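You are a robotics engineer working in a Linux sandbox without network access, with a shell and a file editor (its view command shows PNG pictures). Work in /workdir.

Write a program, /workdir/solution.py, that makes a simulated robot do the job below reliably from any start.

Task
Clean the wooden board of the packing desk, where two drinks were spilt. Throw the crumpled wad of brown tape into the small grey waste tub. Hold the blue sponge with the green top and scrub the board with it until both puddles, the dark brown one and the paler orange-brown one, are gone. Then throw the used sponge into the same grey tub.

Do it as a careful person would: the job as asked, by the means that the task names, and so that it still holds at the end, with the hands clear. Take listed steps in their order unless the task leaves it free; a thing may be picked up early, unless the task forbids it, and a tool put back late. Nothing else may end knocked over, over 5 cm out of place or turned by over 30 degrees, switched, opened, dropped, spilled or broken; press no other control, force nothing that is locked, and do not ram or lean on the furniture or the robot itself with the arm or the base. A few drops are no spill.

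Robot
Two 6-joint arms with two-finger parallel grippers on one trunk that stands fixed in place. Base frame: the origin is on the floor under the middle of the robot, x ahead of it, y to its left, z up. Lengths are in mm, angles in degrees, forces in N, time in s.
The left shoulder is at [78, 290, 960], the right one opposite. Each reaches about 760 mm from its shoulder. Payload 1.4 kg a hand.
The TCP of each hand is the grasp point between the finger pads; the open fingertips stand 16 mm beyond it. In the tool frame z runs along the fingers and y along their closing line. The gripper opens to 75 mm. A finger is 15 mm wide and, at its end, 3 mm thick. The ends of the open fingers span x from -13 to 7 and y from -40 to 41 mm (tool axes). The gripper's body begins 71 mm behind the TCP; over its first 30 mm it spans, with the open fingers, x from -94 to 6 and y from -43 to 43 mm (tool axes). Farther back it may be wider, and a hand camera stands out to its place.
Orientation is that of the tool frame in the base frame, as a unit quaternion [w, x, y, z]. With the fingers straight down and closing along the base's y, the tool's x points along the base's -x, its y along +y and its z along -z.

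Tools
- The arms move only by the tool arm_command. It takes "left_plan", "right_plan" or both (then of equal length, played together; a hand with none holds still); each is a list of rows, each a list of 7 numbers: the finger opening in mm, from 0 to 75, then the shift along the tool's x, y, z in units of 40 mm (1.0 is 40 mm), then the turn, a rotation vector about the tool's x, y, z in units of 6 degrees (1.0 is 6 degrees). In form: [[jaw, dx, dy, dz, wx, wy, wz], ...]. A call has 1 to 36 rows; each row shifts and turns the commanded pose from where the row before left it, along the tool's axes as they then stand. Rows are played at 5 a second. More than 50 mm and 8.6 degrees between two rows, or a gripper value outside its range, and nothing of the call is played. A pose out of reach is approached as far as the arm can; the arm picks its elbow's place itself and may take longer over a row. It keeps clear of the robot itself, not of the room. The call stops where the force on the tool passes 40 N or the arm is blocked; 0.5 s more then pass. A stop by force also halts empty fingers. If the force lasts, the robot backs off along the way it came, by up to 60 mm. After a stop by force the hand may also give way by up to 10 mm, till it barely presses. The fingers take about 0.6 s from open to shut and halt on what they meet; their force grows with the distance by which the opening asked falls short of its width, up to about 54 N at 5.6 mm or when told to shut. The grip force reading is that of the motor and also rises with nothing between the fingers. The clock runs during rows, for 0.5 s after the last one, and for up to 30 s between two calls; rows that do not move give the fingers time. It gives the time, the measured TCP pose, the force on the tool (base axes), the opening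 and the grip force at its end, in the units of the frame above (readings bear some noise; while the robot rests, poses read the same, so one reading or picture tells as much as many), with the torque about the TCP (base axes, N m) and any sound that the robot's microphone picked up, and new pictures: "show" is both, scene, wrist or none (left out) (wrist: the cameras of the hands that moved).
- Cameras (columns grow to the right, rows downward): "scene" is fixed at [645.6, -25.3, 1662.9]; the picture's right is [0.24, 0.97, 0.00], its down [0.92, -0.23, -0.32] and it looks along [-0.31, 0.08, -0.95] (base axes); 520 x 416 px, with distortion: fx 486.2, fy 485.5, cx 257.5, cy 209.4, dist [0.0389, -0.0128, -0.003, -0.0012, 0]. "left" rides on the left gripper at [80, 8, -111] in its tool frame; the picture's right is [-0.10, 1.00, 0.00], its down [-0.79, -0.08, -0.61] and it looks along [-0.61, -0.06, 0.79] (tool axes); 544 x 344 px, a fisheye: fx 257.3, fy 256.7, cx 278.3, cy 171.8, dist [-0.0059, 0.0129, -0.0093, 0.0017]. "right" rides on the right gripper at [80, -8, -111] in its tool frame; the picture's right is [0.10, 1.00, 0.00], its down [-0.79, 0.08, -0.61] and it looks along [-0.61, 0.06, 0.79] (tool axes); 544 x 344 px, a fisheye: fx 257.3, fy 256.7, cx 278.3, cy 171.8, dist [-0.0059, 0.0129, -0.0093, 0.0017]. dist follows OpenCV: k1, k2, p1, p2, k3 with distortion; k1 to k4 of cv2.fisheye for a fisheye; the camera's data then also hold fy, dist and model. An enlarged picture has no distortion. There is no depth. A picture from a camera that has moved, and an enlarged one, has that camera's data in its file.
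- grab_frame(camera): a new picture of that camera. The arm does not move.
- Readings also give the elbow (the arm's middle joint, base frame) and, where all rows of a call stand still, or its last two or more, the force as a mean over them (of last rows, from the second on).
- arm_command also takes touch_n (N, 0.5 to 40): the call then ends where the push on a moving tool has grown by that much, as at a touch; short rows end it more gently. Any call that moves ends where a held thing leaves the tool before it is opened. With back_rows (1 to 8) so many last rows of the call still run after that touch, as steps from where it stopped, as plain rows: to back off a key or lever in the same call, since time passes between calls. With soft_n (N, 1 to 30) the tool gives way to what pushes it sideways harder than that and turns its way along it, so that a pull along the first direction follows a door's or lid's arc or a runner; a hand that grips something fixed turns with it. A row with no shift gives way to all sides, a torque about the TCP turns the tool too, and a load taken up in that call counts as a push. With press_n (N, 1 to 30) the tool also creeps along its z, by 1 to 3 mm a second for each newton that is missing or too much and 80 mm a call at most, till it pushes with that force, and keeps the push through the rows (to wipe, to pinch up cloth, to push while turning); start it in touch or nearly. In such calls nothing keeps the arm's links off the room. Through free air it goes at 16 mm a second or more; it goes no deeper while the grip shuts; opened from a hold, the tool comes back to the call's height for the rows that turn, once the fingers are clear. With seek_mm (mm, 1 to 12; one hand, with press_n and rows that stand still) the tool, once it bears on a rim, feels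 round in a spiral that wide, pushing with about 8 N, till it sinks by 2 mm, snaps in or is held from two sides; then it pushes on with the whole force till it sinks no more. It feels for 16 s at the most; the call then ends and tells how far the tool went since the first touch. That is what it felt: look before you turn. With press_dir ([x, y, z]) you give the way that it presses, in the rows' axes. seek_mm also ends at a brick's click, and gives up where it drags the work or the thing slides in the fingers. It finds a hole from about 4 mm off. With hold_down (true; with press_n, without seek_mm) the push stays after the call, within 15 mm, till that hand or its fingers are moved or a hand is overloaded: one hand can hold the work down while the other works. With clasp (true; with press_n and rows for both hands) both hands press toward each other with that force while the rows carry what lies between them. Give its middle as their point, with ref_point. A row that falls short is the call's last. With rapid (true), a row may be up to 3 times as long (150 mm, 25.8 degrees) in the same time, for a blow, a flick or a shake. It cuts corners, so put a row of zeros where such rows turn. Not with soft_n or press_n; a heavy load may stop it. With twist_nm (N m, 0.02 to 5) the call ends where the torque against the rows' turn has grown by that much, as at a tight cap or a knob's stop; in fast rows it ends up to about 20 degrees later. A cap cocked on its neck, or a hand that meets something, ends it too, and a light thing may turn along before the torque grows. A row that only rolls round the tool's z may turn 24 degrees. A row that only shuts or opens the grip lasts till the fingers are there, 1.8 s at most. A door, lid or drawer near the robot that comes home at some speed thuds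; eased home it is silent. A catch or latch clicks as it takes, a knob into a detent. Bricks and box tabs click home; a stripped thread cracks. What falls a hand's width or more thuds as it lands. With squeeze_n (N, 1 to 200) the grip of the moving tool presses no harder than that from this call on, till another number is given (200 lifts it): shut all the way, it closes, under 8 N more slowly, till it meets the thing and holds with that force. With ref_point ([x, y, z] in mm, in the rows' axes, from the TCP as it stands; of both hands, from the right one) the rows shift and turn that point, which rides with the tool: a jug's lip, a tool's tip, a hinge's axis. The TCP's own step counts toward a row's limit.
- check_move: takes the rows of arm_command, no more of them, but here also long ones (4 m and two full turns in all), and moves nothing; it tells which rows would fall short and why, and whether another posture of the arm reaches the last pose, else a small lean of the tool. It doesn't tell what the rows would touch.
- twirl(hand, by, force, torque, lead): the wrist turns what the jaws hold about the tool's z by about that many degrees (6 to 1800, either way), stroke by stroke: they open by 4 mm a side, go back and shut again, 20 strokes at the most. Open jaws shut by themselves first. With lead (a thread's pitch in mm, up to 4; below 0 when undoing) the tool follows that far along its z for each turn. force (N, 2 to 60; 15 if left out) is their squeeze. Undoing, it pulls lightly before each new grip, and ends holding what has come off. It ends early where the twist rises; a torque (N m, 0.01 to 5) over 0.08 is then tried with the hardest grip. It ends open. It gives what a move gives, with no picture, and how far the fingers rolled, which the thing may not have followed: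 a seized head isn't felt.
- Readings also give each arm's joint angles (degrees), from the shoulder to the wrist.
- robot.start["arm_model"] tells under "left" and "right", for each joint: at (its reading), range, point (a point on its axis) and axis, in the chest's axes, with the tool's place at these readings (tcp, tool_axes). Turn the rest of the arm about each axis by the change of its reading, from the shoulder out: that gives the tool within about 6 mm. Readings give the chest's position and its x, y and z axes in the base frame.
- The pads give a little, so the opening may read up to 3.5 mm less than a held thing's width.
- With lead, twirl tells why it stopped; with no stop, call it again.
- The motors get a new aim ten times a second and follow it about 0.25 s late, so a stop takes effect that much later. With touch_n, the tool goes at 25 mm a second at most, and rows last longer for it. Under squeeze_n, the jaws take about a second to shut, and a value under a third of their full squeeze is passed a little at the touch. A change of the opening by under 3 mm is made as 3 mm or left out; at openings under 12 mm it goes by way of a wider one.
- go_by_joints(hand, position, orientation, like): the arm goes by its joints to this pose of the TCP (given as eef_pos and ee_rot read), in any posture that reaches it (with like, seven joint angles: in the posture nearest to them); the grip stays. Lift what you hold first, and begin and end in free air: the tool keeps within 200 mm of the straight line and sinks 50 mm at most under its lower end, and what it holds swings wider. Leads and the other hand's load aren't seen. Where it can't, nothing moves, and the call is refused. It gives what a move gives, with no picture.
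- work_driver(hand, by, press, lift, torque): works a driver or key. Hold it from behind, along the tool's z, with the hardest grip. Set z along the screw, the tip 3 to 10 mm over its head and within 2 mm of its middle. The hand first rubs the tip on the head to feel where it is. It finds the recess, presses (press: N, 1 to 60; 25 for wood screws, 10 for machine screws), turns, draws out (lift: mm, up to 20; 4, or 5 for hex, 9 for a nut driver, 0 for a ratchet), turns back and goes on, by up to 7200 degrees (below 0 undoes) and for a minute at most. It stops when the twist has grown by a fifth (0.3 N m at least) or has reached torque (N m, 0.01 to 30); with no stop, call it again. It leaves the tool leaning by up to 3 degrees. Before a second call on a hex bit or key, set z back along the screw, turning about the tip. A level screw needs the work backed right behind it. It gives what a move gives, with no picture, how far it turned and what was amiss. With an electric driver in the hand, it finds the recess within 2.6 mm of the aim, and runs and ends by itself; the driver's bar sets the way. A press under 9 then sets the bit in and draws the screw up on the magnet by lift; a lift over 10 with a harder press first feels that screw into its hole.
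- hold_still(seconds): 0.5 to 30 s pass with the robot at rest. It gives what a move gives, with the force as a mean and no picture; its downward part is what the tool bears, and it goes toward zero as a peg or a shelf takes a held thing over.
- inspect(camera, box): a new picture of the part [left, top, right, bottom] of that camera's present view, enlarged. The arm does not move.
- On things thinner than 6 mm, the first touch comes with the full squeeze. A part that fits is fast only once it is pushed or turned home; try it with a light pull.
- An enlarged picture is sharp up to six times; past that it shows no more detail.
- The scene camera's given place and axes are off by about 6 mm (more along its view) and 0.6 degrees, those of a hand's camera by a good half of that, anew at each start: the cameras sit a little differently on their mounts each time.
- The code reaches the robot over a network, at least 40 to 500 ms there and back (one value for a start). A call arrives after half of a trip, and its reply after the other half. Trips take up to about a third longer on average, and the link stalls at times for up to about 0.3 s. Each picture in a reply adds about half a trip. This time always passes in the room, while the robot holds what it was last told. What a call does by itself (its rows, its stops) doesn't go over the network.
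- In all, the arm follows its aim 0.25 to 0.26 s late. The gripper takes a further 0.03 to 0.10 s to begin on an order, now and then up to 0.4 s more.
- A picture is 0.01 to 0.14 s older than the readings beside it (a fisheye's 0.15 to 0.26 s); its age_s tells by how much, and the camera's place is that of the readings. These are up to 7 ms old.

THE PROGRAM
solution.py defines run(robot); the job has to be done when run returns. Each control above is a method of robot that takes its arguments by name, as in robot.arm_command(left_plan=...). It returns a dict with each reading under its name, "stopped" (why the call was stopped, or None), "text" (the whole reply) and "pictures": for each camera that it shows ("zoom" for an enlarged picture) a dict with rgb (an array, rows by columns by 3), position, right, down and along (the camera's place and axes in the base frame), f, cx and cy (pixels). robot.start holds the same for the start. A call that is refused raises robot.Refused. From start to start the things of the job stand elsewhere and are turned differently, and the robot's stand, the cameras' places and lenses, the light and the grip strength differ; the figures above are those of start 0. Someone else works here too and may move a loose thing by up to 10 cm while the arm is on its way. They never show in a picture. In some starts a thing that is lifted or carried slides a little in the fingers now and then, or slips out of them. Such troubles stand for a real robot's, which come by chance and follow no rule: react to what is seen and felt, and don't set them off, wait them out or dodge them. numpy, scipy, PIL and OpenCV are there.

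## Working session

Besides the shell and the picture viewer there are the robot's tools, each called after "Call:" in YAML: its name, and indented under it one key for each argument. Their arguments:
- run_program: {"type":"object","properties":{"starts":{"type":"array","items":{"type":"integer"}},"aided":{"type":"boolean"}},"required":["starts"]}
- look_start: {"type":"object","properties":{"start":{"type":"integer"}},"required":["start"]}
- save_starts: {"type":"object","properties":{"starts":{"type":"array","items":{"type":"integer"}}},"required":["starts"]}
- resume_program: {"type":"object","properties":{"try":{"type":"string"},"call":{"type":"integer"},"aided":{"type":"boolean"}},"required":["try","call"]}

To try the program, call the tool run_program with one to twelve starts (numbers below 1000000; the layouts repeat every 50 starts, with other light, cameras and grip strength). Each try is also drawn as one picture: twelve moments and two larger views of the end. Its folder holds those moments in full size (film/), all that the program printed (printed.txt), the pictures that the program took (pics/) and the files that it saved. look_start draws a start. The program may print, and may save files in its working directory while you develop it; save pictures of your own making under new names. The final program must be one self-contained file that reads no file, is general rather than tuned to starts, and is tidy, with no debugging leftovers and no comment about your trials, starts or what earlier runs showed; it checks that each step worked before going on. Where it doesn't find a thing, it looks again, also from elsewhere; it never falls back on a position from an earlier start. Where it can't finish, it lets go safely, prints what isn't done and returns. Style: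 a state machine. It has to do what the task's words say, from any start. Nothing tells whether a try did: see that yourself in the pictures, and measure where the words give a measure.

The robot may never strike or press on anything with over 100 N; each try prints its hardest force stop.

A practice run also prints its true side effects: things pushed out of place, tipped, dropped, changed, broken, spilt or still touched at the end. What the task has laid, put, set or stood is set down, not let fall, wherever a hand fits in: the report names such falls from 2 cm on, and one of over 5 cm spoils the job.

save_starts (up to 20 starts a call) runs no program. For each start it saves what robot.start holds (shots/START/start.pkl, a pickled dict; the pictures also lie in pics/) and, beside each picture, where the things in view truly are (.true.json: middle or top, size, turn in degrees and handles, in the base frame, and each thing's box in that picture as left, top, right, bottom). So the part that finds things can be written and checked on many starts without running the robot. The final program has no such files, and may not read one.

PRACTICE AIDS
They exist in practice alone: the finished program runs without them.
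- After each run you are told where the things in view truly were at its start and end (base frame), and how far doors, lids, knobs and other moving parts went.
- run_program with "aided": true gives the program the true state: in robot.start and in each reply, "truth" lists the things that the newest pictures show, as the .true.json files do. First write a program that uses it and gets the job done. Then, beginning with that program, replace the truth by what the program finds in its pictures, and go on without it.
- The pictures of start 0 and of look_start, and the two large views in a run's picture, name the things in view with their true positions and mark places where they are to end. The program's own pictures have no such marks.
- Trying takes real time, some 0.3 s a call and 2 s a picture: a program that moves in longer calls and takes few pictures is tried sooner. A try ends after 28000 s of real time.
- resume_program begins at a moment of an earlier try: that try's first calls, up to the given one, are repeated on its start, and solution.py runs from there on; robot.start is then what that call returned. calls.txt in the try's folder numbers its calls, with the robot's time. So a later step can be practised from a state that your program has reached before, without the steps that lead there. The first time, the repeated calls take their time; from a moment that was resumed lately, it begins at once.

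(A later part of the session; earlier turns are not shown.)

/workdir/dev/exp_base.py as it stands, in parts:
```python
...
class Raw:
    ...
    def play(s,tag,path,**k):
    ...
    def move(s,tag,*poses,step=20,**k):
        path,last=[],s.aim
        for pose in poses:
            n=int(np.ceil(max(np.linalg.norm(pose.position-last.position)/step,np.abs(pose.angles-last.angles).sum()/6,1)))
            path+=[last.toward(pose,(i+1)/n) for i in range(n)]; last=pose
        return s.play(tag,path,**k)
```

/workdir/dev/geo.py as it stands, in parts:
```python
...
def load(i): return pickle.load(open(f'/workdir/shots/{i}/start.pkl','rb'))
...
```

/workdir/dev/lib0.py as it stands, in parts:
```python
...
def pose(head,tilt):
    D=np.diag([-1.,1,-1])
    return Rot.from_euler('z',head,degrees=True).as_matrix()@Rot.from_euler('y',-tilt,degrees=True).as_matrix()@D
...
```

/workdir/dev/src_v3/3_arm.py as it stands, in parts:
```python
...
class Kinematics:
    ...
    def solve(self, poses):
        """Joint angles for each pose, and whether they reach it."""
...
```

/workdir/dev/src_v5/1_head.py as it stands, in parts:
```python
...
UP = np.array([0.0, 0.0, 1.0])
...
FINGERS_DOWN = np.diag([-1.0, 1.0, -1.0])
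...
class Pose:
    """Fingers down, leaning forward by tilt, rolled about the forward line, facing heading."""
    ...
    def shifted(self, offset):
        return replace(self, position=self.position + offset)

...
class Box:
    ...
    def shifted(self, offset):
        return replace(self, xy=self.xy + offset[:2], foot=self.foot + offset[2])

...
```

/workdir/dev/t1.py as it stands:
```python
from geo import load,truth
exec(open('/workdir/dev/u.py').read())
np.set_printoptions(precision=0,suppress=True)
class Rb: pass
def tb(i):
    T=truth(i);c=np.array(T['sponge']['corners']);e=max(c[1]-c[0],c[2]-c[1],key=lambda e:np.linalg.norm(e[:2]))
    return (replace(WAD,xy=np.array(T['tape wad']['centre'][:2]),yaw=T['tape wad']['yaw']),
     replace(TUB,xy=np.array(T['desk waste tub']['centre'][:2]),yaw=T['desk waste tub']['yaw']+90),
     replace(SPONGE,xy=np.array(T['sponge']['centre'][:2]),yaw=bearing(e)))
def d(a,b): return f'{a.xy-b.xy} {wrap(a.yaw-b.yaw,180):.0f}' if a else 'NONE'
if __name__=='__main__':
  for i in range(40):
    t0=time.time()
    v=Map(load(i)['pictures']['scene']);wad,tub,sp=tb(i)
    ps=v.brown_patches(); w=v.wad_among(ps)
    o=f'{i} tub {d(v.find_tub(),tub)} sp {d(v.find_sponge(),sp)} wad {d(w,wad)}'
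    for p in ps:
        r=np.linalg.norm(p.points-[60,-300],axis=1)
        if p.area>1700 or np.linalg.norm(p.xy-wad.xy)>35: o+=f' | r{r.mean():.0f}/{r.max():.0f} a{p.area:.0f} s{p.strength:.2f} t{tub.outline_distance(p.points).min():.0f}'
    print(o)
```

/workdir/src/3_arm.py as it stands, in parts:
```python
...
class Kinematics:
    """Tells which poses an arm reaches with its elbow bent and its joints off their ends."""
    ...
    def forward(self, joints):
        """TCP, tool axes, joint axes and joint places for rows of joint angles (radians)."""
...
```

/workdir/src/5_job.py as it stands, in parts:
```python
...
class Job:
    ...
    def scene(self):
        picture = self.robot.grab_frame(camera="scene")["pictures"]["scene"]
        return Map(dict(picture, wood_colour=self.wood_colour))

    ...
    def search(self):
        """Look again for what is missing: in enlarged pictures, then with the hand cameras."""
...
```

View /workdir/runs/028_start18/film.png

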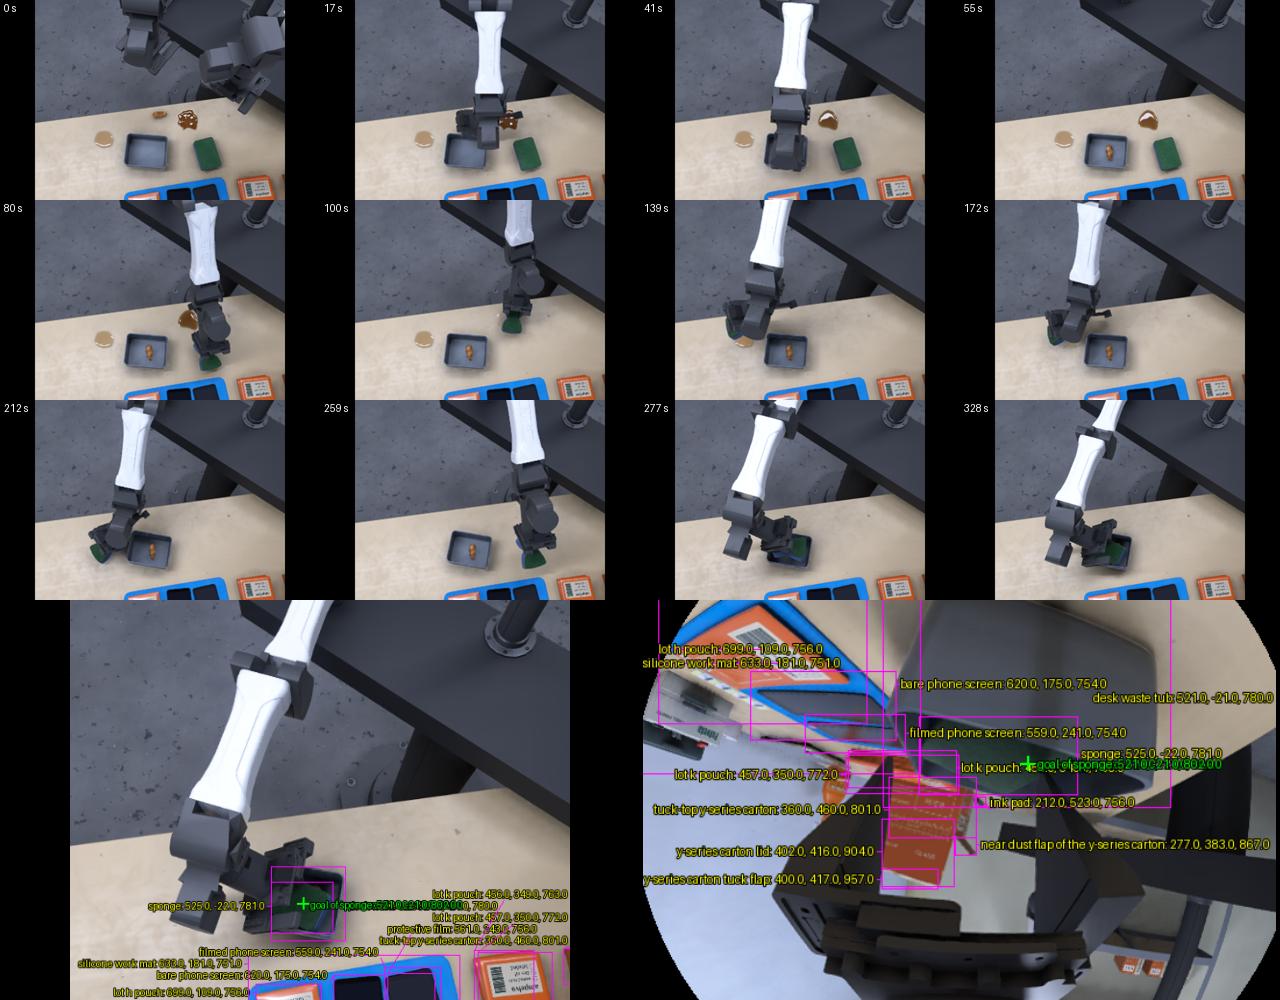

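```bash
cd /workdir && sed -n '130,141p' runs/028_start18/calls.txt | cut -c1-260; awk '/STATE check_board/{p=1} p' runs/028_start18/log.txt | grep SETBACK | sed 's/.*|r/|r/' | head -20; python3 - <<'E'
import pickle
s=pickle.load(open('/workdir/shots/18/start.pkl','rb'))
print(s['arm_model']['right'])
E
cat dev/exp_base.py dev/exp3.py | head -70
```

```text
130 276.8 s arm_command
131 276.9 s grab_frame
132 277.2 s inspect
133 278.6 s arm_command
134 281.5 s arm_command
135 282.7 s arm_command
136 283.9 s arm_command
137 285.4 s arm_command
138 286.2 s arm_command
139 287.2 s arm_command
140 288.4 s arm_command
141 289.4 s arm_command
|r [559.3 -12.7 887.3] [118.6  45.3 -20.1] w66.0 F[-5.5 -0.9 -4.5] T:wad[505. -13. 761.] T:sponge[524. -21. 781.] T:tub[521. -21. 780.]
|r [559.1 -12.8 889.9] [118.5  45.4 -20.2] w71.9 F[-4.9 -0.9 -2.1] T:wad[505. -13. 761.] T:sponge[524. -21. 781.] T:tub[521. -21. 780.]
|r [557.9 -12.9 876.5] [118.5  45.7 -19.1] w74.9 F[ 9.2  3.2 -0.2] T:wad[505. -13. 761.] T:sponge[524. -21. 781.] T:tub[521. -21. 780.]
|r [555.4 -13.7 867.6] [118.4  46.  -17.7] w71.9 F[ 6.6  2.5 -0.3] T:wad[505. -13. 761.] T:sponge[524. -21. 781.] T:tub[521. -21. 780.]
|r [557.  -12.7 869.3] [118.4  45.9 -18.5] w74.9 F[ 9.1  2.2 -0.5] T:wad[505. -13. 761.] T:sponge[524. -21. 781.] T:tub[521. -21. 780.]
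|r [555.3 -13.3 861.1] [118.4  46.1 -17.4] w74.9 F[ 4.9  2.5 -1.3] T:wad[505. -13. 761.] T:sponge[524. -21. 781.] T:tub[521. -21. 780.]
|r [552.1 -12.5 851.2] [118.8  46.2 -16.3] w74.9 F[-6.2 -2.4 -1.6] T:wad[505. -13. 761.] T:sponge[524. -21. 781.] T:tub[521. -21. 780.]
|r [548.5 -14.4 835.1] [118.5  46.5 -14.5] w74.9 F[ 0.9  0.6 -3.7] T:wad[505. -13. 761.] T:sponge[524. -21. 781.] T:tub[521. -21. 780.]
|r [555.6 -11.1 843.5] [118.6  46.3 -16.8] w74.9 F[10.   2.5 -2.2] T:wad[505. -13. 761.] T:sponge[524. -21. 781.] T:tub[521. -21. 780.]
|r [548.7 -15.4 833.9] [118.3  46.6 -14.7] w74.9 F[ 1.8  0.7 -1.7] T:wad[505. -13. 761.] T:sponge[524. -21. 781.] T:tub[521. -21. 780.]
|r [550.4 -14.2 832.8] [118.3  46.7 -14.8] w74.9 F[ 5.2  2.  -0.2] T:wad[504.  -6. 761.] T:sponge[525. -20. 781.] T:tub[521. -21. 780.]
|r [545.1 -14.9 825.6] [118.4  46.9 -13.1] w74.9 F[ 7.5  3.1 -1.4] T:wad[505.  -3. 762.] T:sponge[526. -21. 781.] T:tub[521. -21. 780.]
|r [551.  -14.1 835. ] [118.5  46.7 -15. ] w74.9 F[11.   3.9 -2.1] T:wad[505.  -3. 762.] T:sponge[526. -21. 781.] T:tub[521. -21. 780.]
|r [549.2 -13.9 843.7] [118.5  46.7 -15. ] w74.9 F[ 8.2  2.6 -0.4] T:wad[505.  -3. 762.] T:sponge[526. -21. 781.] T:tub[521. -21. 780.]
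|r [550.3 -12.3 840.7] [118.5  46.7 -15.3] w74.9 F[ 3.9  1.6 -1.8] T:wad[505.  -3. 762.] T:sponge[526. -21. 781.] T:tub[521. -21. 780.]
|r [547.1 -14.5 830.6] [118.4  46.8 -13.9] w74.9 F[-4.5 -1.5 -4. ] T:wad[505.  -3. 762.] T:sponge[526. -21. 781.] T:tub[521. -21. 780.]
|r [552.9 -12.4 840.5] [118.5  46.6 -16. ] w74.9 F[ 8.6  2.5 -0.7] T:wad[505.  -3. 762.] T:sponge[526. -21. 781.] T:tub[521. -21. 780.]
{'at': [28.71, 11.53, 0.0, 86.89, 81.07, 89.66, 28.58], 'range': [[-148.0, 173.0], [-88.0, 118.0], [0.0, 0.0], [2.0, 175.0], [-88.0, 88.0], [2.0, 178.0], [-118.0, 118.0]], 'point': [[60.0, -300.0, -40.9], [77.5, -290.4, 0.0], [77.5, -290.4, 0.0], [123.8, -265.0, 258.7], [344.1, -144.4, 282.2], [379.3, -125.1, 208.5], [344.9, -143.8, 172.9]], 'axis': [[0.0, 0.0, 1.0], [-0.4803, 0.8771, 0.0], [0.0, 0.0, 0.0], [-0.4803, 0.8771, 0.0], [-0.4803, 0.8771, 0.0], [-0.8771, -0.4803, -0.0091], [0.0051, 0.0095, -0.9999]], 'slides': [False, False, False, False, False, False, False], 'tcp': [301.5, -142.6, 41.7], 'tool_axes': [[-1.0, -0.0022, -0.0052], [-0.0022, 1.0, 0.0095], [0.0051, 0.0095, -0.9999]]}

np.set_printoptions(precision=1,suppress=True,linewidth=200)
class Raw:
    def __init__(s, robot, side='right'):
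        s.robot=robot; s.side=side; s.rep=robot.start; s.pose=s.P(robot.start); s.aim=s.pose; s.jaw=0
    def P(s,r):
        w,x,y,z=r[s.side+'_ee_rot'];return Pose.of(r[s.side+'_eef_pos'],Rotation.from_quat([x,y,z,w]).as_matrix())
    def play(s,tag,path,**k):
        for f in range(0,len(path),36):
            rows=[]
            for pose in path[f:f+36]:
                axes=s.aim.axes
                turn=Rotation.from_matrix(axes.T@pose.axes).as_rotvec(degrees=True)
                rows.append([float(v) for v in (s.jaw,*(axes.T@(pose.position-s.aim.position))/40,*turn/6)]); s.aim=pose
            r=s.robot.arm_command(**{s.side+'_plan':rows},**k); s.pose=s.P(r); s.rep=r
        if tag: print(tag,'aim',s.aim.position,'d',s.pose.position-s.aim.position,'da',s.pose.angles-s.aim.angles,'z',round(s.pose.z,1),'F',r[s.side+'_force'],r[s.side+'_moment'],'w',r[s.side+'_grip_width'],r['stopped'] or '')
        return r
    def move(s,tag,*poses,step=20,**k):
        path,last=[],s.aim
        for pose in poses:
            n=int(np.ceil(max(np.linalg.norm(pose.position-last.position)/step,np.abs(pose.angles-last.angles).sum()/6,1)))
            path+=[last.toward(pose,(i+1)/n) for i in range(n)]; last=pose
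        return s.play(tag,path,**k)
def run(robot):
    R=Raw(robot,'right')
    R.jaw=75
    z0=R.pose.z
    R.aim=R.pose.shifted(-15.9*UP)
    R.move('up',R.aim.at_height(z0+45),step=10)
    for k in range(4):
        if R.pose.z-(z0+17)>1: R.move('sink',R.aim.shifted((z0+17-R.pose.z)*UP),step=8)
    R.play('look',[R.aim],show='wrist')
    R.jaw=0
    R.play('shut',[R.aim]*2,squeeze_n=15,show='wrist')
    R.move('up',R.aim.shifted(40*UP),step=10,show='wrist')
    R.move('dn',R.aim.shifted(-30*UP),step=10)
    for k in range(12):
        r=R.move('down',R.aim.shifted(-4*UP),show='wrist' if k%4==3 else 'none')
    print(z0)
```

```bash
cd /workdir && cat > dev/exp4.py <<'E'
def run(robot):
    R=Raw(robot,'right')
    print(R.pose, robot.start['right_joint angles'], robot.start['right_grip_width'])
    R.jaw=75
    R.aim=R.pose.shifted(-3*UP)
    r=R.play('open',[R.aim]*2,squeeze_n=200,show='both'); print(r['right_joint angles'], r['text'][:300])
    for k in range(9):
        r=R.move('up',R.aim.shifted(5*UP),step=5,show='scene' if k%4==0 else 'none'); print('   ',R.pose.position,R.pose.angles,r['right_joint angles'], [l for l in r['text'].split('\n') if 'reach' in l])
    R.jaw=0
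    r=R.play('shut',[R.aim]*2,squeeze_n=15,show='both');print('   ',R.pose.position,R.pose.angles,r['right_joint angles'], [l for l in r['text'].split('\n') if 'reach' in l])
E
cat src/1_head.py dev/exp_base.py dev/exp4.py > solution.py
```

```text
(no output)
```

Call:
resume_program:
  try: "runs/028_start18"
  call: 130
  aided: true

```text
start 18: the program ran to its end; ended at 287 s after 11 calls; force stops 1, the hardest at 40 N; side effects: none; picture: runs/029_start18/film.png
truly, at the start (base frame, mm): tape wad middle [401.0, -70.0, 760.0], turned 136.0 degrees; desk waste tub middle [530.0, -27.0, 780.0], turned 32.0 degrees; sponge middle [418.0, 131.0, 766.0]; near dust flap of the y-series carton middle [277.0, 383.0, 867.0], turned to 142.0 degrees (shut 0.0, open 150.0); y-series carton tuck flap middle [400.0, 417.0, 957.0], turned to 18.0 degrees (shut 4.0, open 90.0); y-series carton lid middle [402.0, 416.0, 904.0], turned to 100.0 degrees (shut 0.0, open 175.0); lot k pouch middle [457.0, 350.0, 772.0]; lot k pouch middle [456.0, 349.0, 763.0]; lot k pouch middle [455.0, 347.0, 754.0]; protective film middle [561.0, 243.0, 756.0], its own corners [[481.0, 204.0, 756.0], [533.0, 158.0, 756.0], [636.0, 277.0, 756.0], [584.0, 323.0, 756.0]], 100% lying open; filmed phone screen middle [559.0, 241.0, 754.0], turned -41.0 degrees; bare phone screen middle [620.0, 175.0, 754.0], turned -48.0 degrees
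truly, at the end (base frame, mm): tape wad middle [488.0, -2.0, 761.0], turned 22.0 degrees; desk waste tub middle [521.0, -21.0, 780.0], turned 27.0 degrees; sponge middle [522.0, -19.0, 779.0]; y-series carton tuck flap middle [400.0, 417.0, 957.0], turned to 18.0 degrees (shut 4.0, open 90.0); near dust flap of the y-series carton middle [277.0, 383.0, 867.0], turned to 142.0 degrees (shut 0.0, open 150.0); y-series carton lid middle [402.0, 416.0, 904.0], turned to 100.0 degrees (shut 0.0, open 175.0); lot h pouch middle [699.0, 109.0, 756.0]; bare phone screen middle [620.0, 175.0, 754.0], turned -48.0 degrees; silicone work mat middle [633.0, 181.0, 751.0], turned -44.0 degrees; tuck-top y-series carton middle [360.0, 460.0, 801.0], turned -47.0 degrees; far dust flap of the y-series carton middle [442.0, 538.0, 867.0], turned to 142.0 degrees (shut 0.0, open 150.0); contact bar middle [820.0, 88.0, 852.0], turned to 110.0 degrees (shut 0.0, open 110.0); protective film middle [561.0, 243.0, 756.0], its own corners [[481.0, 204.0, 756.0], [533.0, 158.0, 756.0], [636.0, 277.0, 756.0], [584.0, 323.0, 756.0]], 100% lying open; filmed phone screen middle [559.0, 241.0, 754.0], turned -41.0 degrees; lot k pouch middle [457.0, 350.0, 772.0]; lot k pouch middle [456.0, 349.0, 763.0]
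truly, parts that move: near dust flap of the y-series carton turns from 0 (shut) to 150 (open) degrees: 142 at the start, 142 to 142 on the way, 142 at the end; y-series carton tuck flap turns from 4 (shut) to 90 (open) degrees: 18 at the start, 18 to 18 on the way, 18 at the end; y-series carton lid turns from 0 (shut) to 175 (open) degrees: 100 at the start, 100 to 100 on the way, 100 at the end; far dust flap of the y-series carton turns from 0 (shut) to 150 (open) degrees: 142 at the start, 142 to 142 on the way, 142 at the end; contact bar turns from 0 (shut) to 110 (open) degrees: 110 at the start, 110 to 110 on the way, 110 at the end
rce: [0.7, -0.3, -0.2]
left_mean force: [-0.06, -0.08, -0.07]
left_moment: [-0.03, -0.02, 0.0]
left_grip_width: 74.9
left_grip_force: 0.1
left_joint angles: [-20.8, -9.8, 0.0, 101.7, 69.9, 90.0, -0.8]
up aim [525.4 -25.9 864.3] d [-0.2  1.   2.8] da [-0.1  0.5 -0.1] z 867.1 F [-0.1, -0.4, 1.2] [-0.05, 0.01, 0.01] w 74.9 
    [525.2 -24.9 867.1] [118.3  46.3 -12.4] [20.7, 62.9, 0.0, 39.9, 72.7, 42.6, -101.0] []
up aim [525.4 -25.9 869.3] d [-0.1  1.7  5.2] da [-0.1  0.4 -0.2] z 874.5 F [-15.2, -3.1, -1.5] [0.05, -0.08, 0.01] w 74.9 
    [525.3 -24.2 874.5] [118.3  46.2 -12.5] [20.8, 63.1, 0.0, 37.9, 74.5, 42.6, -101.0] []
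up aim [525.4 -25.9 874.3] d [0.  1.1 5.1] da [-0.1  0.5 -0.3] z 879.4 F [-4.3, -1.1, -1.2] [-0.01, -0.06, 0.02] w 74.9 
    [525.4 -24.8 879.4] [118.3  46.3 -12.6] [20.7, 63.1, 0.0, 36.8, 75.5, 42.6, -101.0] []
up aim [525.4 -25.9 879.3] d [0.4 1.4 4.9] da [-0.2  0.5 -0.4] z 884.2 F [-11.4, -2.8, -1.7] [-0.03, -0.05, -0.02] w 74.9 
    [525.8 -24.5 884.2] [118.2  46.4 -12.7] [20.7, 63.4, 0.0, 35.1, 76.9, 42.6, -101.0] []
up aim [525.4 -25.9 884.3] d [0.4 1.1 6.9] da [-0.2  0.4 -0.4] z 891.2 F [-9.7, -1.9, -1.5] [-0.02, -0.04, 0.0] w 74.9 
    [525.8 -24.8 891.2] [118.2  46.3 -12.7] [20.6, 63.4, 0.0, 33.7, 78.3, 42.6, -101.0] []
up aim [525.4 -25.9 889.3] d [4.3 2.4 6. ] da [-0.1  0.3 -1.3] z 895.3 F [-12.4, -2.4, -2.3] [0.04, -0.18, -0.03] w 74.9 
    [529.7 -23.5 895.3] [118.3  46.1 -13.6] [20.6, 64.4, 0.0, 30.8, 79.3, 42.6, -101.0] []
up aim [525.4 -25.9 894.3] d [13.2  6.   7.7] da [-0.1 -0.  -3.9] z 902.0 F [-11.5, -2.1, -2.1] [0.18, -0.52, 0.04] w 74.9 
    [538.6 -19.9 902. ] [118.3  45.8 -16.2] [20.7, 65.1, 0.0, 28.2, 78.5, 42.6, -101.0] []
up aim [525.4 -25.9 899.3] d [20.  8.  9.] da [ 0.  -0.3 -6. ] z 908.3 F [-11.7, -1.7, -3.5] [0.23, -0.73, -0.02] w 74.9 
    [545.4 -17.9 908.3] [118.4  45.5 -18.3] [20.6, 65.3, 0.0, 26.6, 77.8, 42.6, -101.1] []
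up aim [525.4 -25.9 904.3] d [34.4 12.9 -3. ] da [ 0.2 -0.8 -8.9] z 901.3 F [-31.4, -7.1, -11.3] [0.58, -1.47, 0.01] w 74.9 
    [559.8 -13.  901.3] [118.6  45.  -21.2] [20.5, 68.1, 0.0, 23.5, 75.5, 42.6, -101.2] []
shut aim [525.4 -25.9 904.3] d [ 35.8  14.8 -19.8] da [ 0.2 -0.8 -8.2] z 884.5 F [9.5, 2.1, -0.3] [0.01, -0.11, 0.01] w 69.0 stopped in row 1 (right hand): the force on the tool passed its limit at 40 N (the readings are from after the stop); the commanded pose is now the measured one
    [561.2 -11.1 884.5] [118.6  45.1 -20.6] [20.7, 69.0, 0.0, 25.3, 73.1, 42.7, -101.0] []
```

```bash
cd /workdir && ls runs/029_start18/pics/*.png | tail -12 | xargs -n1 basename | tr '\n' ' '; python3 - <<'E'
import glob
from PIL import Image
fs=sorted(glob.glob('/workdir/runs/029_start18/pics/*scene.png'))[-5:]
fs=[fs[0],fs[2],fs[3]]
ims=[Image.open(f).convert('RGB') for f in fs]
W=Image.new('RGB',(1560,760))
for k,i in enumerate(ims): W.paste(i,(520*k,0))
for k,f in enumerate(sorted(glob.glob('/workdir/runs/029_start18/pics/*right.png'))[-2:]): W.paste(Image.open(f),(550*k,416))
W=W.point(lambda v:int(255*(v/255)**0.6));W.save('/workdir/view/a.png')
E
head -c 1500 runs/029_start18/printed.txt
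```

```text
162_right.png 162_scene.png 163_scene.png 167_scene.png 171_scene.png 172_right.png 172_scene.png Pose(position=array([525.4, -25.9, 862.3]), heading=np.float64(118.40859416264263), tilt=np.float64(45.83146926654335), roll=np.float64(-12.30544553551334)) [20.7, 63.0, 0.0, 40.7, 72.0, 43.0, -101.0] 30.4
open aim [525.4 -25.9 859.3] d [-0.2  0.9  4.4] da [-0.2  0.5 -0.1] z 863.7 F [-5.7, 0.0, 0.2] [-0.09, 0.02, -0.06] w 74.9 
[20.7, 63.0, 0.0, 40.5, 72.2, 42.6, -101.0] time_s: 278.0
left_eef_pos: [298.3, 391.3, 1029.6]
left_ee_rot: [0.155, -0.171, 0.973, 0.03]
left_force: [0.7, -0.3, -0.2]
left_mean force: [-0.06, -0.08, -0.07]
left_moment: [-0.03, -0.02, 0.0]
left_grip_width: 74.9
left_grip_force: 0.1
left_joint angles: [-20.8, -9.8, 0.0, 101.7, 69.9, 90.0, -0.8]
up aim [525.4 -25.9 864.3] d [-0.2  1.   2.8] da [-0.1  0.5 -0.1] z 867.1 F [-0.1, -0.4, 1.2] [-0.05, 0.01, 0.01] w 74.9 
    [525.2 -24.9 867.1] [118.3  46.3 -12.4] [20.7, 62.9, 0.0, 39.9, 72.7, 42.6, -101.0] []
up aim [525.4 -25.9 869.3] d [-0.1  1.7  5.2] da [-0.1  0.4 -0.2] z 874.5 F [-15.2, -3.1, -1.5] [0.05, -0.08, 0.01] w 74.9 
    [525.3 -24.2 874.5] [118.3  46.2 -12.5] [20.8, 63.1, 0.0, 37.9, 74.5, 42.6, -101.0] []
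up aim [525.4 -25.9 874.3] d [0.  1.1 5.1] da [-0.1  0.5 -0.3] z 879.4 F [-4.3, -1.1, -1.2] [-0.01, -0.06, 0.02] w 74.9 
    [525.4 -24.8 879.4] [118.3  46.3 -12.6] [20.7, 63.1, 0.0, 36.8, 75.5, 42.6, -101.0] []
up aim [525.4 -25.9 879.3] d [0.4 1.4 4.9] da [-0.2  0.5 -0.4] z 884.2 F [-11.4, -2.8, -1.7] [-0.03, -0.05, -0.02] w 74.9 
    [525.8 -24.5 884.2] [118.2  46.4 -12.7] [20.7, 63.4, 0.0, 
```

View /workdir/view/a.png

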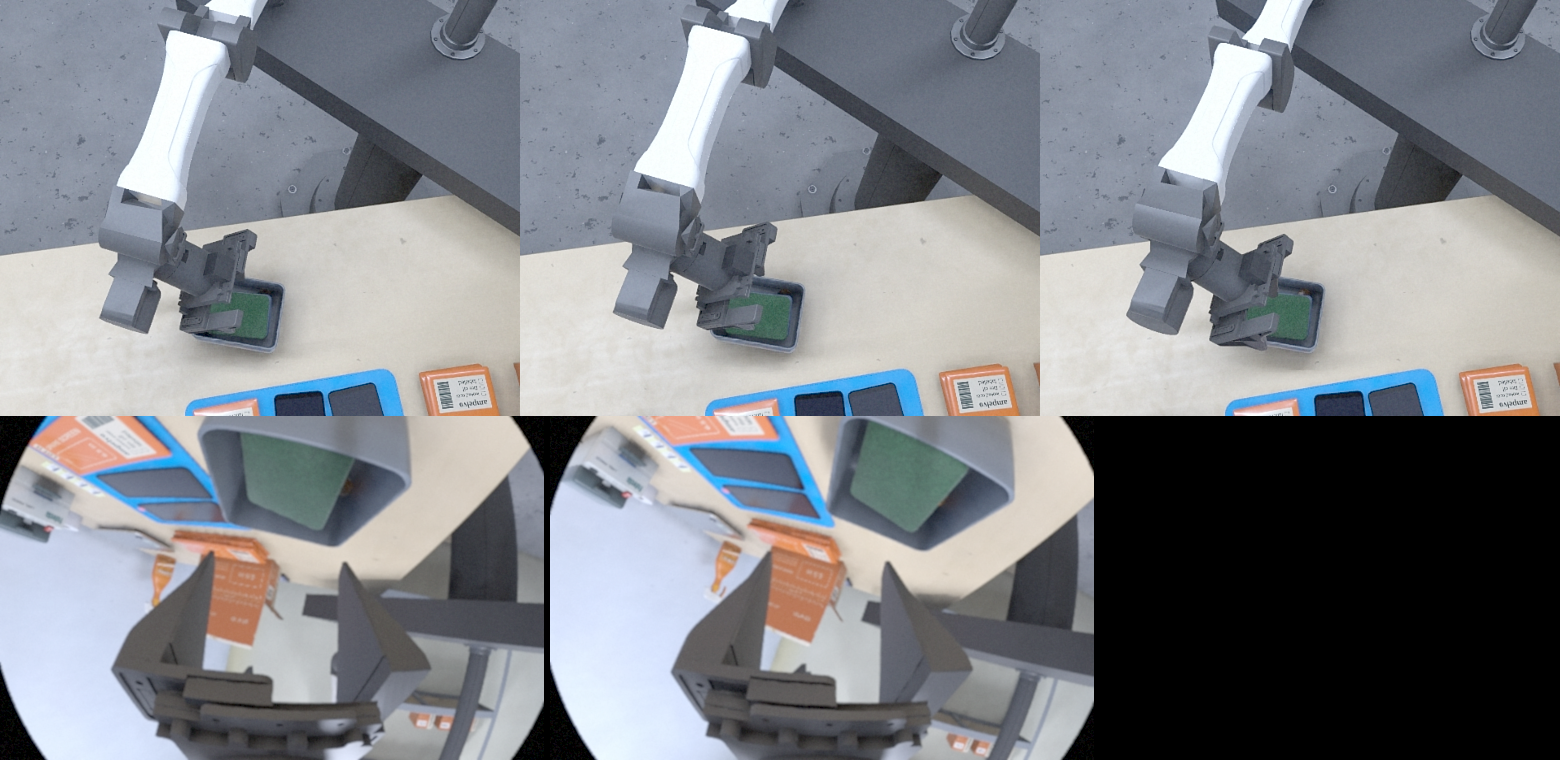

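```bash
cd /workdir/dev && cat > t13.py <<'E'
exec(open('/workdir/dev/u.py').read())
import re
from geo import load
def nums(s): return np.array([float(x) for x in re.findall(r'-?\d+\.?\d*',s)])
src=open('/workdir/src/3_arm.py').read()
import inspect
st=load(0)
def ik(self,poses):
    positions = np.array([pose.position for pose in poses])
    angles = np.array([(-pose.tilt, pose.roll, pose.heading) for pose in poses])
    axes = Rotation.from_euler("yxz", angles, degrees=True).as_matrix() @ FINGERS_DOWN
    radial = np.arctan2(*(positions[:, :2] - self.base).T[::-1])
    joints = np.tile(np.radians([0.0, 55, 60, 55, 90, 0]), (len(poses), 1))
    joints[:, 0] = radial * np.sign(self.spins[0, 2])
    joints[:, 5] = (np.radians(angles[:, 2]) - radial) * np.sign(self.spins[5, 2])
    for _ in range(40):
        tcp, tool, spins, pivots = self.forward(joints)
        twist = Rotation.from_matrix(axes @ tool.transpose(0, 2, 1)).as_rotvec()
        error = np.hstack([positions - tcp, 200 * twist])
        slopes = np.concatenate([np.cross(spins, tcp[:, None] - pivots), 200 * spins], axis=2)
        step = np.linalg.solve(slopes @ slopes.transpose(0, 2, 1) + 200 * np.eye(6), slopes @ error[..., None])[..., 0]
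        joints = joints + step / np.maximum(1, np.abs(step).max(axis=1, keepdims=True) / 0.4)
    return np.degrees(joints)
K={s[0]:Kinematics(st,s) for s in ('left','right')}
if __name__=='__main__':
  rows=[]
  for d in sorted(glob.glob('/workdir/runs/02[2-8]*')):
    if not os.path.exists(d+'/log.txt') or d.endswith('028_start18'): continue
    for l in open(d+'/log.txt'):
        m=re.search(r'\|([rl]) \[(.*?)\] \[(.*?)\] w',l)
        if m: rows.append((m[1],Pose(nums(m[2]),*nums(m[3])),os.path.basename(d),' '.join(l.split()[3:5])))
  for s in 'rl':
    R=[r for r in rows if r[0]==s];J=ik(K[s],[r[1] for r in R])
    for lo in range(20,160,10):
        m=(J[:,4]>=lo)&(J[:,4]<lo+10)
        if m.any():
            k=np.flatnonzero(m)[J[m,3].argmax()];print(s,lo,m.sum(),J[k].round(),R[k][2:],'min elbow',J[m,2].min().round())
E
python3 t13.py
```

```text
r 40 15 [  3.  60.  42.  82.  46. -97.] ('026_start37', 'wad seen') min elbow 42.0
r 50 79 [ 24.  53.  55.  60.  57. -69.] ('027_start11', 'wad seen') min elbow 34.0
r 60 110 [  13.   53.   53.   71.   64. -106.] ('027_start37', 'wad seen') min elbow 31.0
r 70 96 [ 40.  54.  40.  77.  74. -95.] ('022_start21', 'let go') min elbow 39.0
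r 80 588 [-33.  -6. 105.  70.  90.  -3.] ('027_start14', 'survey Box([628.5') min elbow 43.0
r 90 388 [-33.  -6. 105.  69.  90.  -3.] ('028_start27', 'in tub') min elbow 46.0
r 100 97 [ 25.  29.  93.  42. 110.  52.] ('028_start23', 'wad seen') min elbow 48.0
r 110 172 [ 38.  46.  65.  59. 113.  67.] ('028_start29', 'wad seen') min elbow 46.0
r 120 148 [ 53.  57.  47.  75. 124.  88.] ('026_start17', 'wad seen') min elbow 32.0
r 130 59 [ 36.  59.  39.  56. 131.  70.] ('028_start30', 'let go') min elbow 33.0
r 140 10 [ 43.  70.  17.  74. 142.  80.] ('027_start39', 'let go') min elbow 17.0
l 50 5 [  7.  55.  52.  58.  51. -87.] ('022_start24', 'sponge seen') min elbow 52.0
l 60 32 [ 11.  52.  54.  65.  67. -70.] ('027_start9', 'sponge seen') min elbow 54.0
l 70 32 [ 12.  44.  69.  46.  76. -33.] ('026_start31', 'sponge seen') min elbow 62.0
l 80 57 [-20. -10. 102.  70.  90.  -0.] ('027_start35', 'survey Box([552.2') min elbow 61.0
l 90 64 [-20.  -9. 101.  70.  90.   0.] ('028_start16', 'in tub') min elbow 101.0
l 110 50 [ 19.  41.  74.  74. 113. 112.] ('027_start10', 'sponge seen') min elbow 74.0
l 130 2 [ 32.  39.  89.  60. 132.  81.] ('022_start24', 'let go') min elbow 89.0
```

```bash
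cd /workdir/dev && cat > t9.py <<'E'
from t13 import *
k=Kinematics(load(18),'right')
rows=[(864.3,[20.7,62.9,39.9,72.7,42.6,-101],[-0.1,-0.4,1.2],[-0.05,0.01,0.01],[525.2,-24.9,867.1],[118.3,46.3,-12.4]),
(884.3,[20.6,63.4,33.7,78.3,42.6,-101],[-9.7,-1.9,-1.5],[-0.02,-0.04,0],[525.8,-24.8,891.2],[118.2,46.3,-12.7]),
(889.3,[20.6,64.4,30.8,79.3,42.6,-101],[-12.4,-2.4,-2.3],[0.04,-0.18,-0.03],[529.7,-23.5,895.3],[118.3,46.1,-13.6]),
(894.3,[20.7,65.1,28.2,78.5,42.6,-101],[-11.5,-2.1,-2.1],[0.18,-0.52,0.04],[538.6,-19.9,902.],[118.3,45.8,-16.2]),
(899.3,[20.6,65.3,26.6,77.8,42.6,-101],[-11.7,-1.7,-3.5],[0.23,-0.73,-0.02],[545.4,-17.9,908.3],[118.4,45.5,-18.3]),
(904.3,[20.5,68.1,23.5,75.5,42.6,-101],[-31.4,-7.1,-11.3],[0.58,-1.47,0.01],[559.8,-13,901.3],[118.6,45,-21.2])]
for z,j,F,M,p,a in rows:
    cmd=ik(k,[Pose(np.array([525.4,-25.9,z]),118.4,45.8,-12.3)])[0]
    act=ik(k,[Pose(np.array(p),*a)])[0]
    tcp,tool,spins,piv=k.forward(np.radians([j]))
    tau=[s@(np.cross((tcp[0]-q)/1000,F)+M) for s,q in zip(spins[0],piv[0])]
    print(z,'cmd',cmd.round(1),'act',act.round(1),'j',j,'tau',np.round(tau,2))
E
python3 t9.py; grep -n "wad seen" ../runs/026_start37/log.txt | cut -c1-200
```

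```text
864.3 cmd [  20.7   62.9   40.3   72.5   43.1 -101. ] act [  20.7   63.    39.8   72.9   42.6 -101. ] j [20.7, 62.9, 39.9, 72.7, 42.6, -101] tau [-0.15 -0.57 -0.26  0.05 -0.02  0.01]
884.3 cmd [  20.7   63.5   34.6   77.5   43.1 -101. ] act [  20.7   63.5   33.4   78.4   42.6 -100.9] j [20.6, 63.4, 33.7, 78.3, 42.6, -101] tau [ 1.78  1.42  2.22  2.12 -0.14  0.4 ]
889.3 cmd [  20.7   63.9   32.8   79.    43.1 -101. ] act [  20.7   64.4   30.8   79.3   42.6 -101. ] j [20.6, 64.4, 30.8, 79.3, 42.6, -101] tau [ 2.27  1.82  2.69  2.58 -0.18  0.42]
894.3 cmd [  20.7   64.4   30.7   80.6   43.1 -101. ] act [  20.7   64.6   29.2   77.9   42.6 -100.8] j [20.7, 65.1, 28.2, 78.5, 42.6, -101] tau [ 2.26  1.22  2.    2.01 -0.25  0.06]
899.3 cmd [  20.7   65.    28.2   82.4   43.1 -101. ] act [  20.6   64.7   27.8   77.1   42.6 -100.9] j [20.6, 65.3, 26.6, 77.8, 42.6, -101] tau [ 2.46  1.7   2.13  1.87 -0.19 -0.04]
904.3 cmd [  20.7   66.    25.1   84.5   43.1 -101. ] act [  20.6   67.2   25.1   74.4   42.6 -101. ] j [20.5, 68.1, 23.5, 75.5, 42.6, -101] tau [ 5.45  6.52  6.89  5.8  -0.3   0.29]
5:#5 t16 p2 wad seen Box([ 535.6 -105.9] yaw -71 foot 750.0) |r [ 543.7 -193.1  871.2] [97.5 44.5  0.1] w59.0 F[ 4.  -0.5  2. ]
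10:#15 t29 p3 wad seen Box([ 541.3 -111.6] yaw -70 foot 746.9) |r [ 537.1 -116.5  827.7] [97.7 45.  -0.4] w58.8 F[0.1 0.6 1.6] T:wad[ 535. -111.  760.]
11:#17 t31 p4 wad seen Box([ 541.6 -111.9] yaw -71 foot 746.9) |r [ 538.9 -121.4  798.4] [97.7 44.9  0.7] w58.8 F[-7.2  0.1  0.4] T:wad[ 535. -111.  760.]
26:#36 t69 p8 wad seen Box([ 527.3 -107.4] yaw -84 foot 746.9) |r [ 519.2 -143.5  868.6] [63.6 35.  -0.3] w65.8 F[-5.4 -1.   0.1] T:wad[532. -99. 760.]
31:#46 t83 p9 wad seen Box([ 533.  -103.5] yaw -85 foot 742.4) |r [ 526.7 -110.2  828.8] [64.1 35.3 -0.6] w66.0 F[0.4 0.2 1.3] T:wad[532. -99. 760.]
32:#48 t86 p10 wad seen Box([ 533.6 -103.5] yaw -88 foot 742.4) |r [ 531.2 -107.4  794.3] [64.1 34.9 -0.2] w66.0 F[-3.4 -0.7  0.7] T:wad[532. -99. 760.]
```

```bash
cd /workdir/dev && cat > t9.py <<'E'
from t13 import *
rows=[]
for d in sorted(glob.glob('/workdir/runs/02[2-8]*')):
    if not os.path.exists(d+'/log.txt'): continue
    prev=None
    for l in open(d+'/log.txt'):
        m=re.search(r'\|([rl]) \[(.*?)\] \[(.*?)\] w\S+ F\[(.*?)\]',l)
        if not m: continue
        P=Pose(nums(m[2]),*nums(m[3]))
        if ' release ' in l: prev=P
        if 'let go' in l and prev:
            J=ik(K[m[1]],[prev,prev.shifted(42*UP),P]); rows.append((J[1,2],f'{os.path.basename(d)} cmd {J[1].round()} act {J[2,2:4].round()} d {(P.position-prev.position).round()} {(P.angles-prev.angles).round()} F {nums(m[4])}')); prev=None
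for r in sorted(rows)[:14]: print(r[1])
E
python3 t9.py
```

```text
027_start39 cmd [ 43.  67.  22.  71. 142.  80.] act [17. 74.] d [-2. -1. 40.] [ 0.  1. -1.] F [ 0.6 -0.3 -1. ]
026_start17 cmd [ 43.  62.  36.  48. 130.  75.] act [33. 50.] d [ 0. -1. 47.] [-0.  0.  0.] F [-2.5 -3.6 -0.4]
022_start22 cmd [ 41.  61.  37.  51. 129.  78.] act [32. 54.] d [ 0. -0. 42.] [-1. -0. -1.] F [-3.  -2.6 -1.1]
026_start25 cmd [ 44.  62.  37.  64. 142.  85.] act [34. 67.] d [ 0. -1. 42.] [-0.  0. -1.] F [3.5 2.9 0.4]
028_start27 cmd [ 41.  62.  39.  51. 134.  83.] act [39. 51.] d [-1. -3. 40.] [-0. -0. -1.] F [-0.9 -0.3 -1.2]
028_start30 cmd [ 36.  57.  43.  53. 131.  69.] act [39. 56.] d [ 1. -1. 44.] [-0.  0. -1.] F [-0.9 -1.9 -1.4]
028_start20 cmd [ 38.  59.  44.  40. 138.  74.] act [41. 43.] d [ 1. -4. 49.] [-0.  0. -1.] F [1.2 1.6 0. ]
028_start32 cmd [33. 60. 45. 24. 90. -1.] act [43. 26.] d [-0. -3. 40.] [-1. -1.  0.] F [-4.6 -2.4 -1.4]
028_start19 cmd [26. 60. 46. 23. 90. -0.] act [44. 26.] d [-2. -0. 39.] [ 0. -1.  0.] F [-2.5 -1.4 -2.2]
028_start34 cmd [27. 56. 47. 43. 90. -0.] act [45. 44.] d [-2.  1. 42.] [ 0. -1. -0.] F [3.5 1.3 1.2]
022_start3 cmd [39. 57. 47. 34. 90.  0.] act [46. 36.] d [ 1. -0. 44.] [ 0. -0. -0.] F [1.7 0.8 0.4]
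028_start18 cmd [32. 54. 48. 52. 90.  0.] act [45. 54.] d [-0. -0. 44.] [ 0. -1.  0.] F [3.8 1.7 1.1]
027_start9 cmd [32. 56. 48. 29. 86. -4.] act [45. 32.] d [-0. -0. 38.] [ 0. -1.  0.] F [-1.   0.  -1.9]
028_start27 cmd [33. 57. 50. 32. 90.  0.] act [48. 34.] d [-3. -2. 37.] [ 0. -2.  0.] F [ 3.5  2.2 -0.9]
```

```bash
cd /workdir && cat dev/t3.py dev/t10.py | head -70
```

```text
from t1 import *
for i in (map(int,sys.argv[1:]) if len(sys.argv)>1 else range(40)):
    t0=time.time()
    r=Rb();r.start=load(i);A={s:Arm(r,s) for s in ('left','right')}
    wad,tub,sp=tb(i); v=Map(r.start['pictures']['scene'])
    o=f'{i} '
    gs=[(plan_wad_grip(A[s],wad,[tub,sp],[]),s) for s in A]
    g,s=min(((g,s) for g,s in gs if g),key=lambda x:x[0][0]+8*(x[1]=='left'))
    o+=f'{s[0]}:{g[0]:.0f} sk{wrap(g[1].heading-wad.yaw,180):.0f} {g[1].angles[1:]} o{g[2]:.0f} a{np.linalg.norm(g[1].xy-wad.xy):.0f} c{tub.distance(g[1].carry(gripper_points(g[2]))).min():.0f} '
    A[s].load=g[1].in_tool(wad.surface()); d=plan_drop(A[s],tub,g[1].tilt); op=replace(tub,length=122,width=92)
    o+=f'wm{-op.outline_distance(d.carry(A[s].load)).max():.0f} | ' if d else 'NOWDROP '
    arm=A['right']
    g=arm.model.cheapest([(c,with_reserve(arm,p),(c,p)) for c,p in sponge_grips(arm,sp,[tub],[45]) if c<40])
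    if g: o+=f'direct {g[0]:.0f} turn {g[1].heading-arm.radial(sp.xy):.0f}'
    else:
        h=plan_handover(A['left'],arm,v,sp,tub)
        o+=f'hand {h[0].angles} cr{crowding(h[0].carry(gripper_points(75)),[tub]):.0f} -> {h[1].xy} {h[1].heading:.0f}' if h else 'NO HANDOVER'
    grip=sponge_grip(sp,sp.yaw,45);arm.load=grip.in_tool(sp.surface())
    d=plan_drop(arm,tub,45)
    o+=f' | r{arm.distance(tub.xy):.0f} rel{wrap(tub.yaw-arm.radial(tub.xy),180):.0f} {d.angles-[arm.radial(tub.xy),0,0]} m{-op.outline_distance(d.carry(arm.load)).max():.0f} res{int(arm.model.reaches(with_reserve(arm,d,20)).all())}' if d else ' nodrop'
    print(o,f'{time.time()-t0:.0f}s')
from t1 import *
for i in map(int,sys.argv[1:]):
    r=Rb();r.start=load(i);A={s:Arm(r,s) for s in ('left','right')}
    wad,tub,sp=tb(i)
    if i==21: print([A[s].model.reaches([Pose(at(xy,1000),A[s].radial(np.array(xy)),22)]) for s,xy in LOOKOUTS])
    for k in range(4):
        a=tub.yaw+90*k; d=(tub.length if k%2==0 else tub.width)/2+8
        w=replace(wad,xy=tub.xy+d*unit(a),yaw=a+90)
        t0=time.time()
        gs=[(plan_wad_grip(A[s],w,[tub,sp],[]),s) for s in A]
        g,s=min(((g,s) for g,s in gs if g),key=lambda x:x[0][0]+8*(x[1]=='left'))
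        print(i,f'side {wrap(a):.0f} {s[0]}:{g[0]:.0f} sk{wrap(g[1].heading-w.yaw,180):.0f} {g[1].angles} o{g[2]:.0f} a{np.linalg.norm(g[1].xy-w.xy):.0f} c{tub.distance(g[1].carry(gripper_points(g[2]))).min():.0f} {sp.distance(g[1].carry(gripper_points(g[2]))).min():.0f} {time.time()-t0:.0f}s')
```

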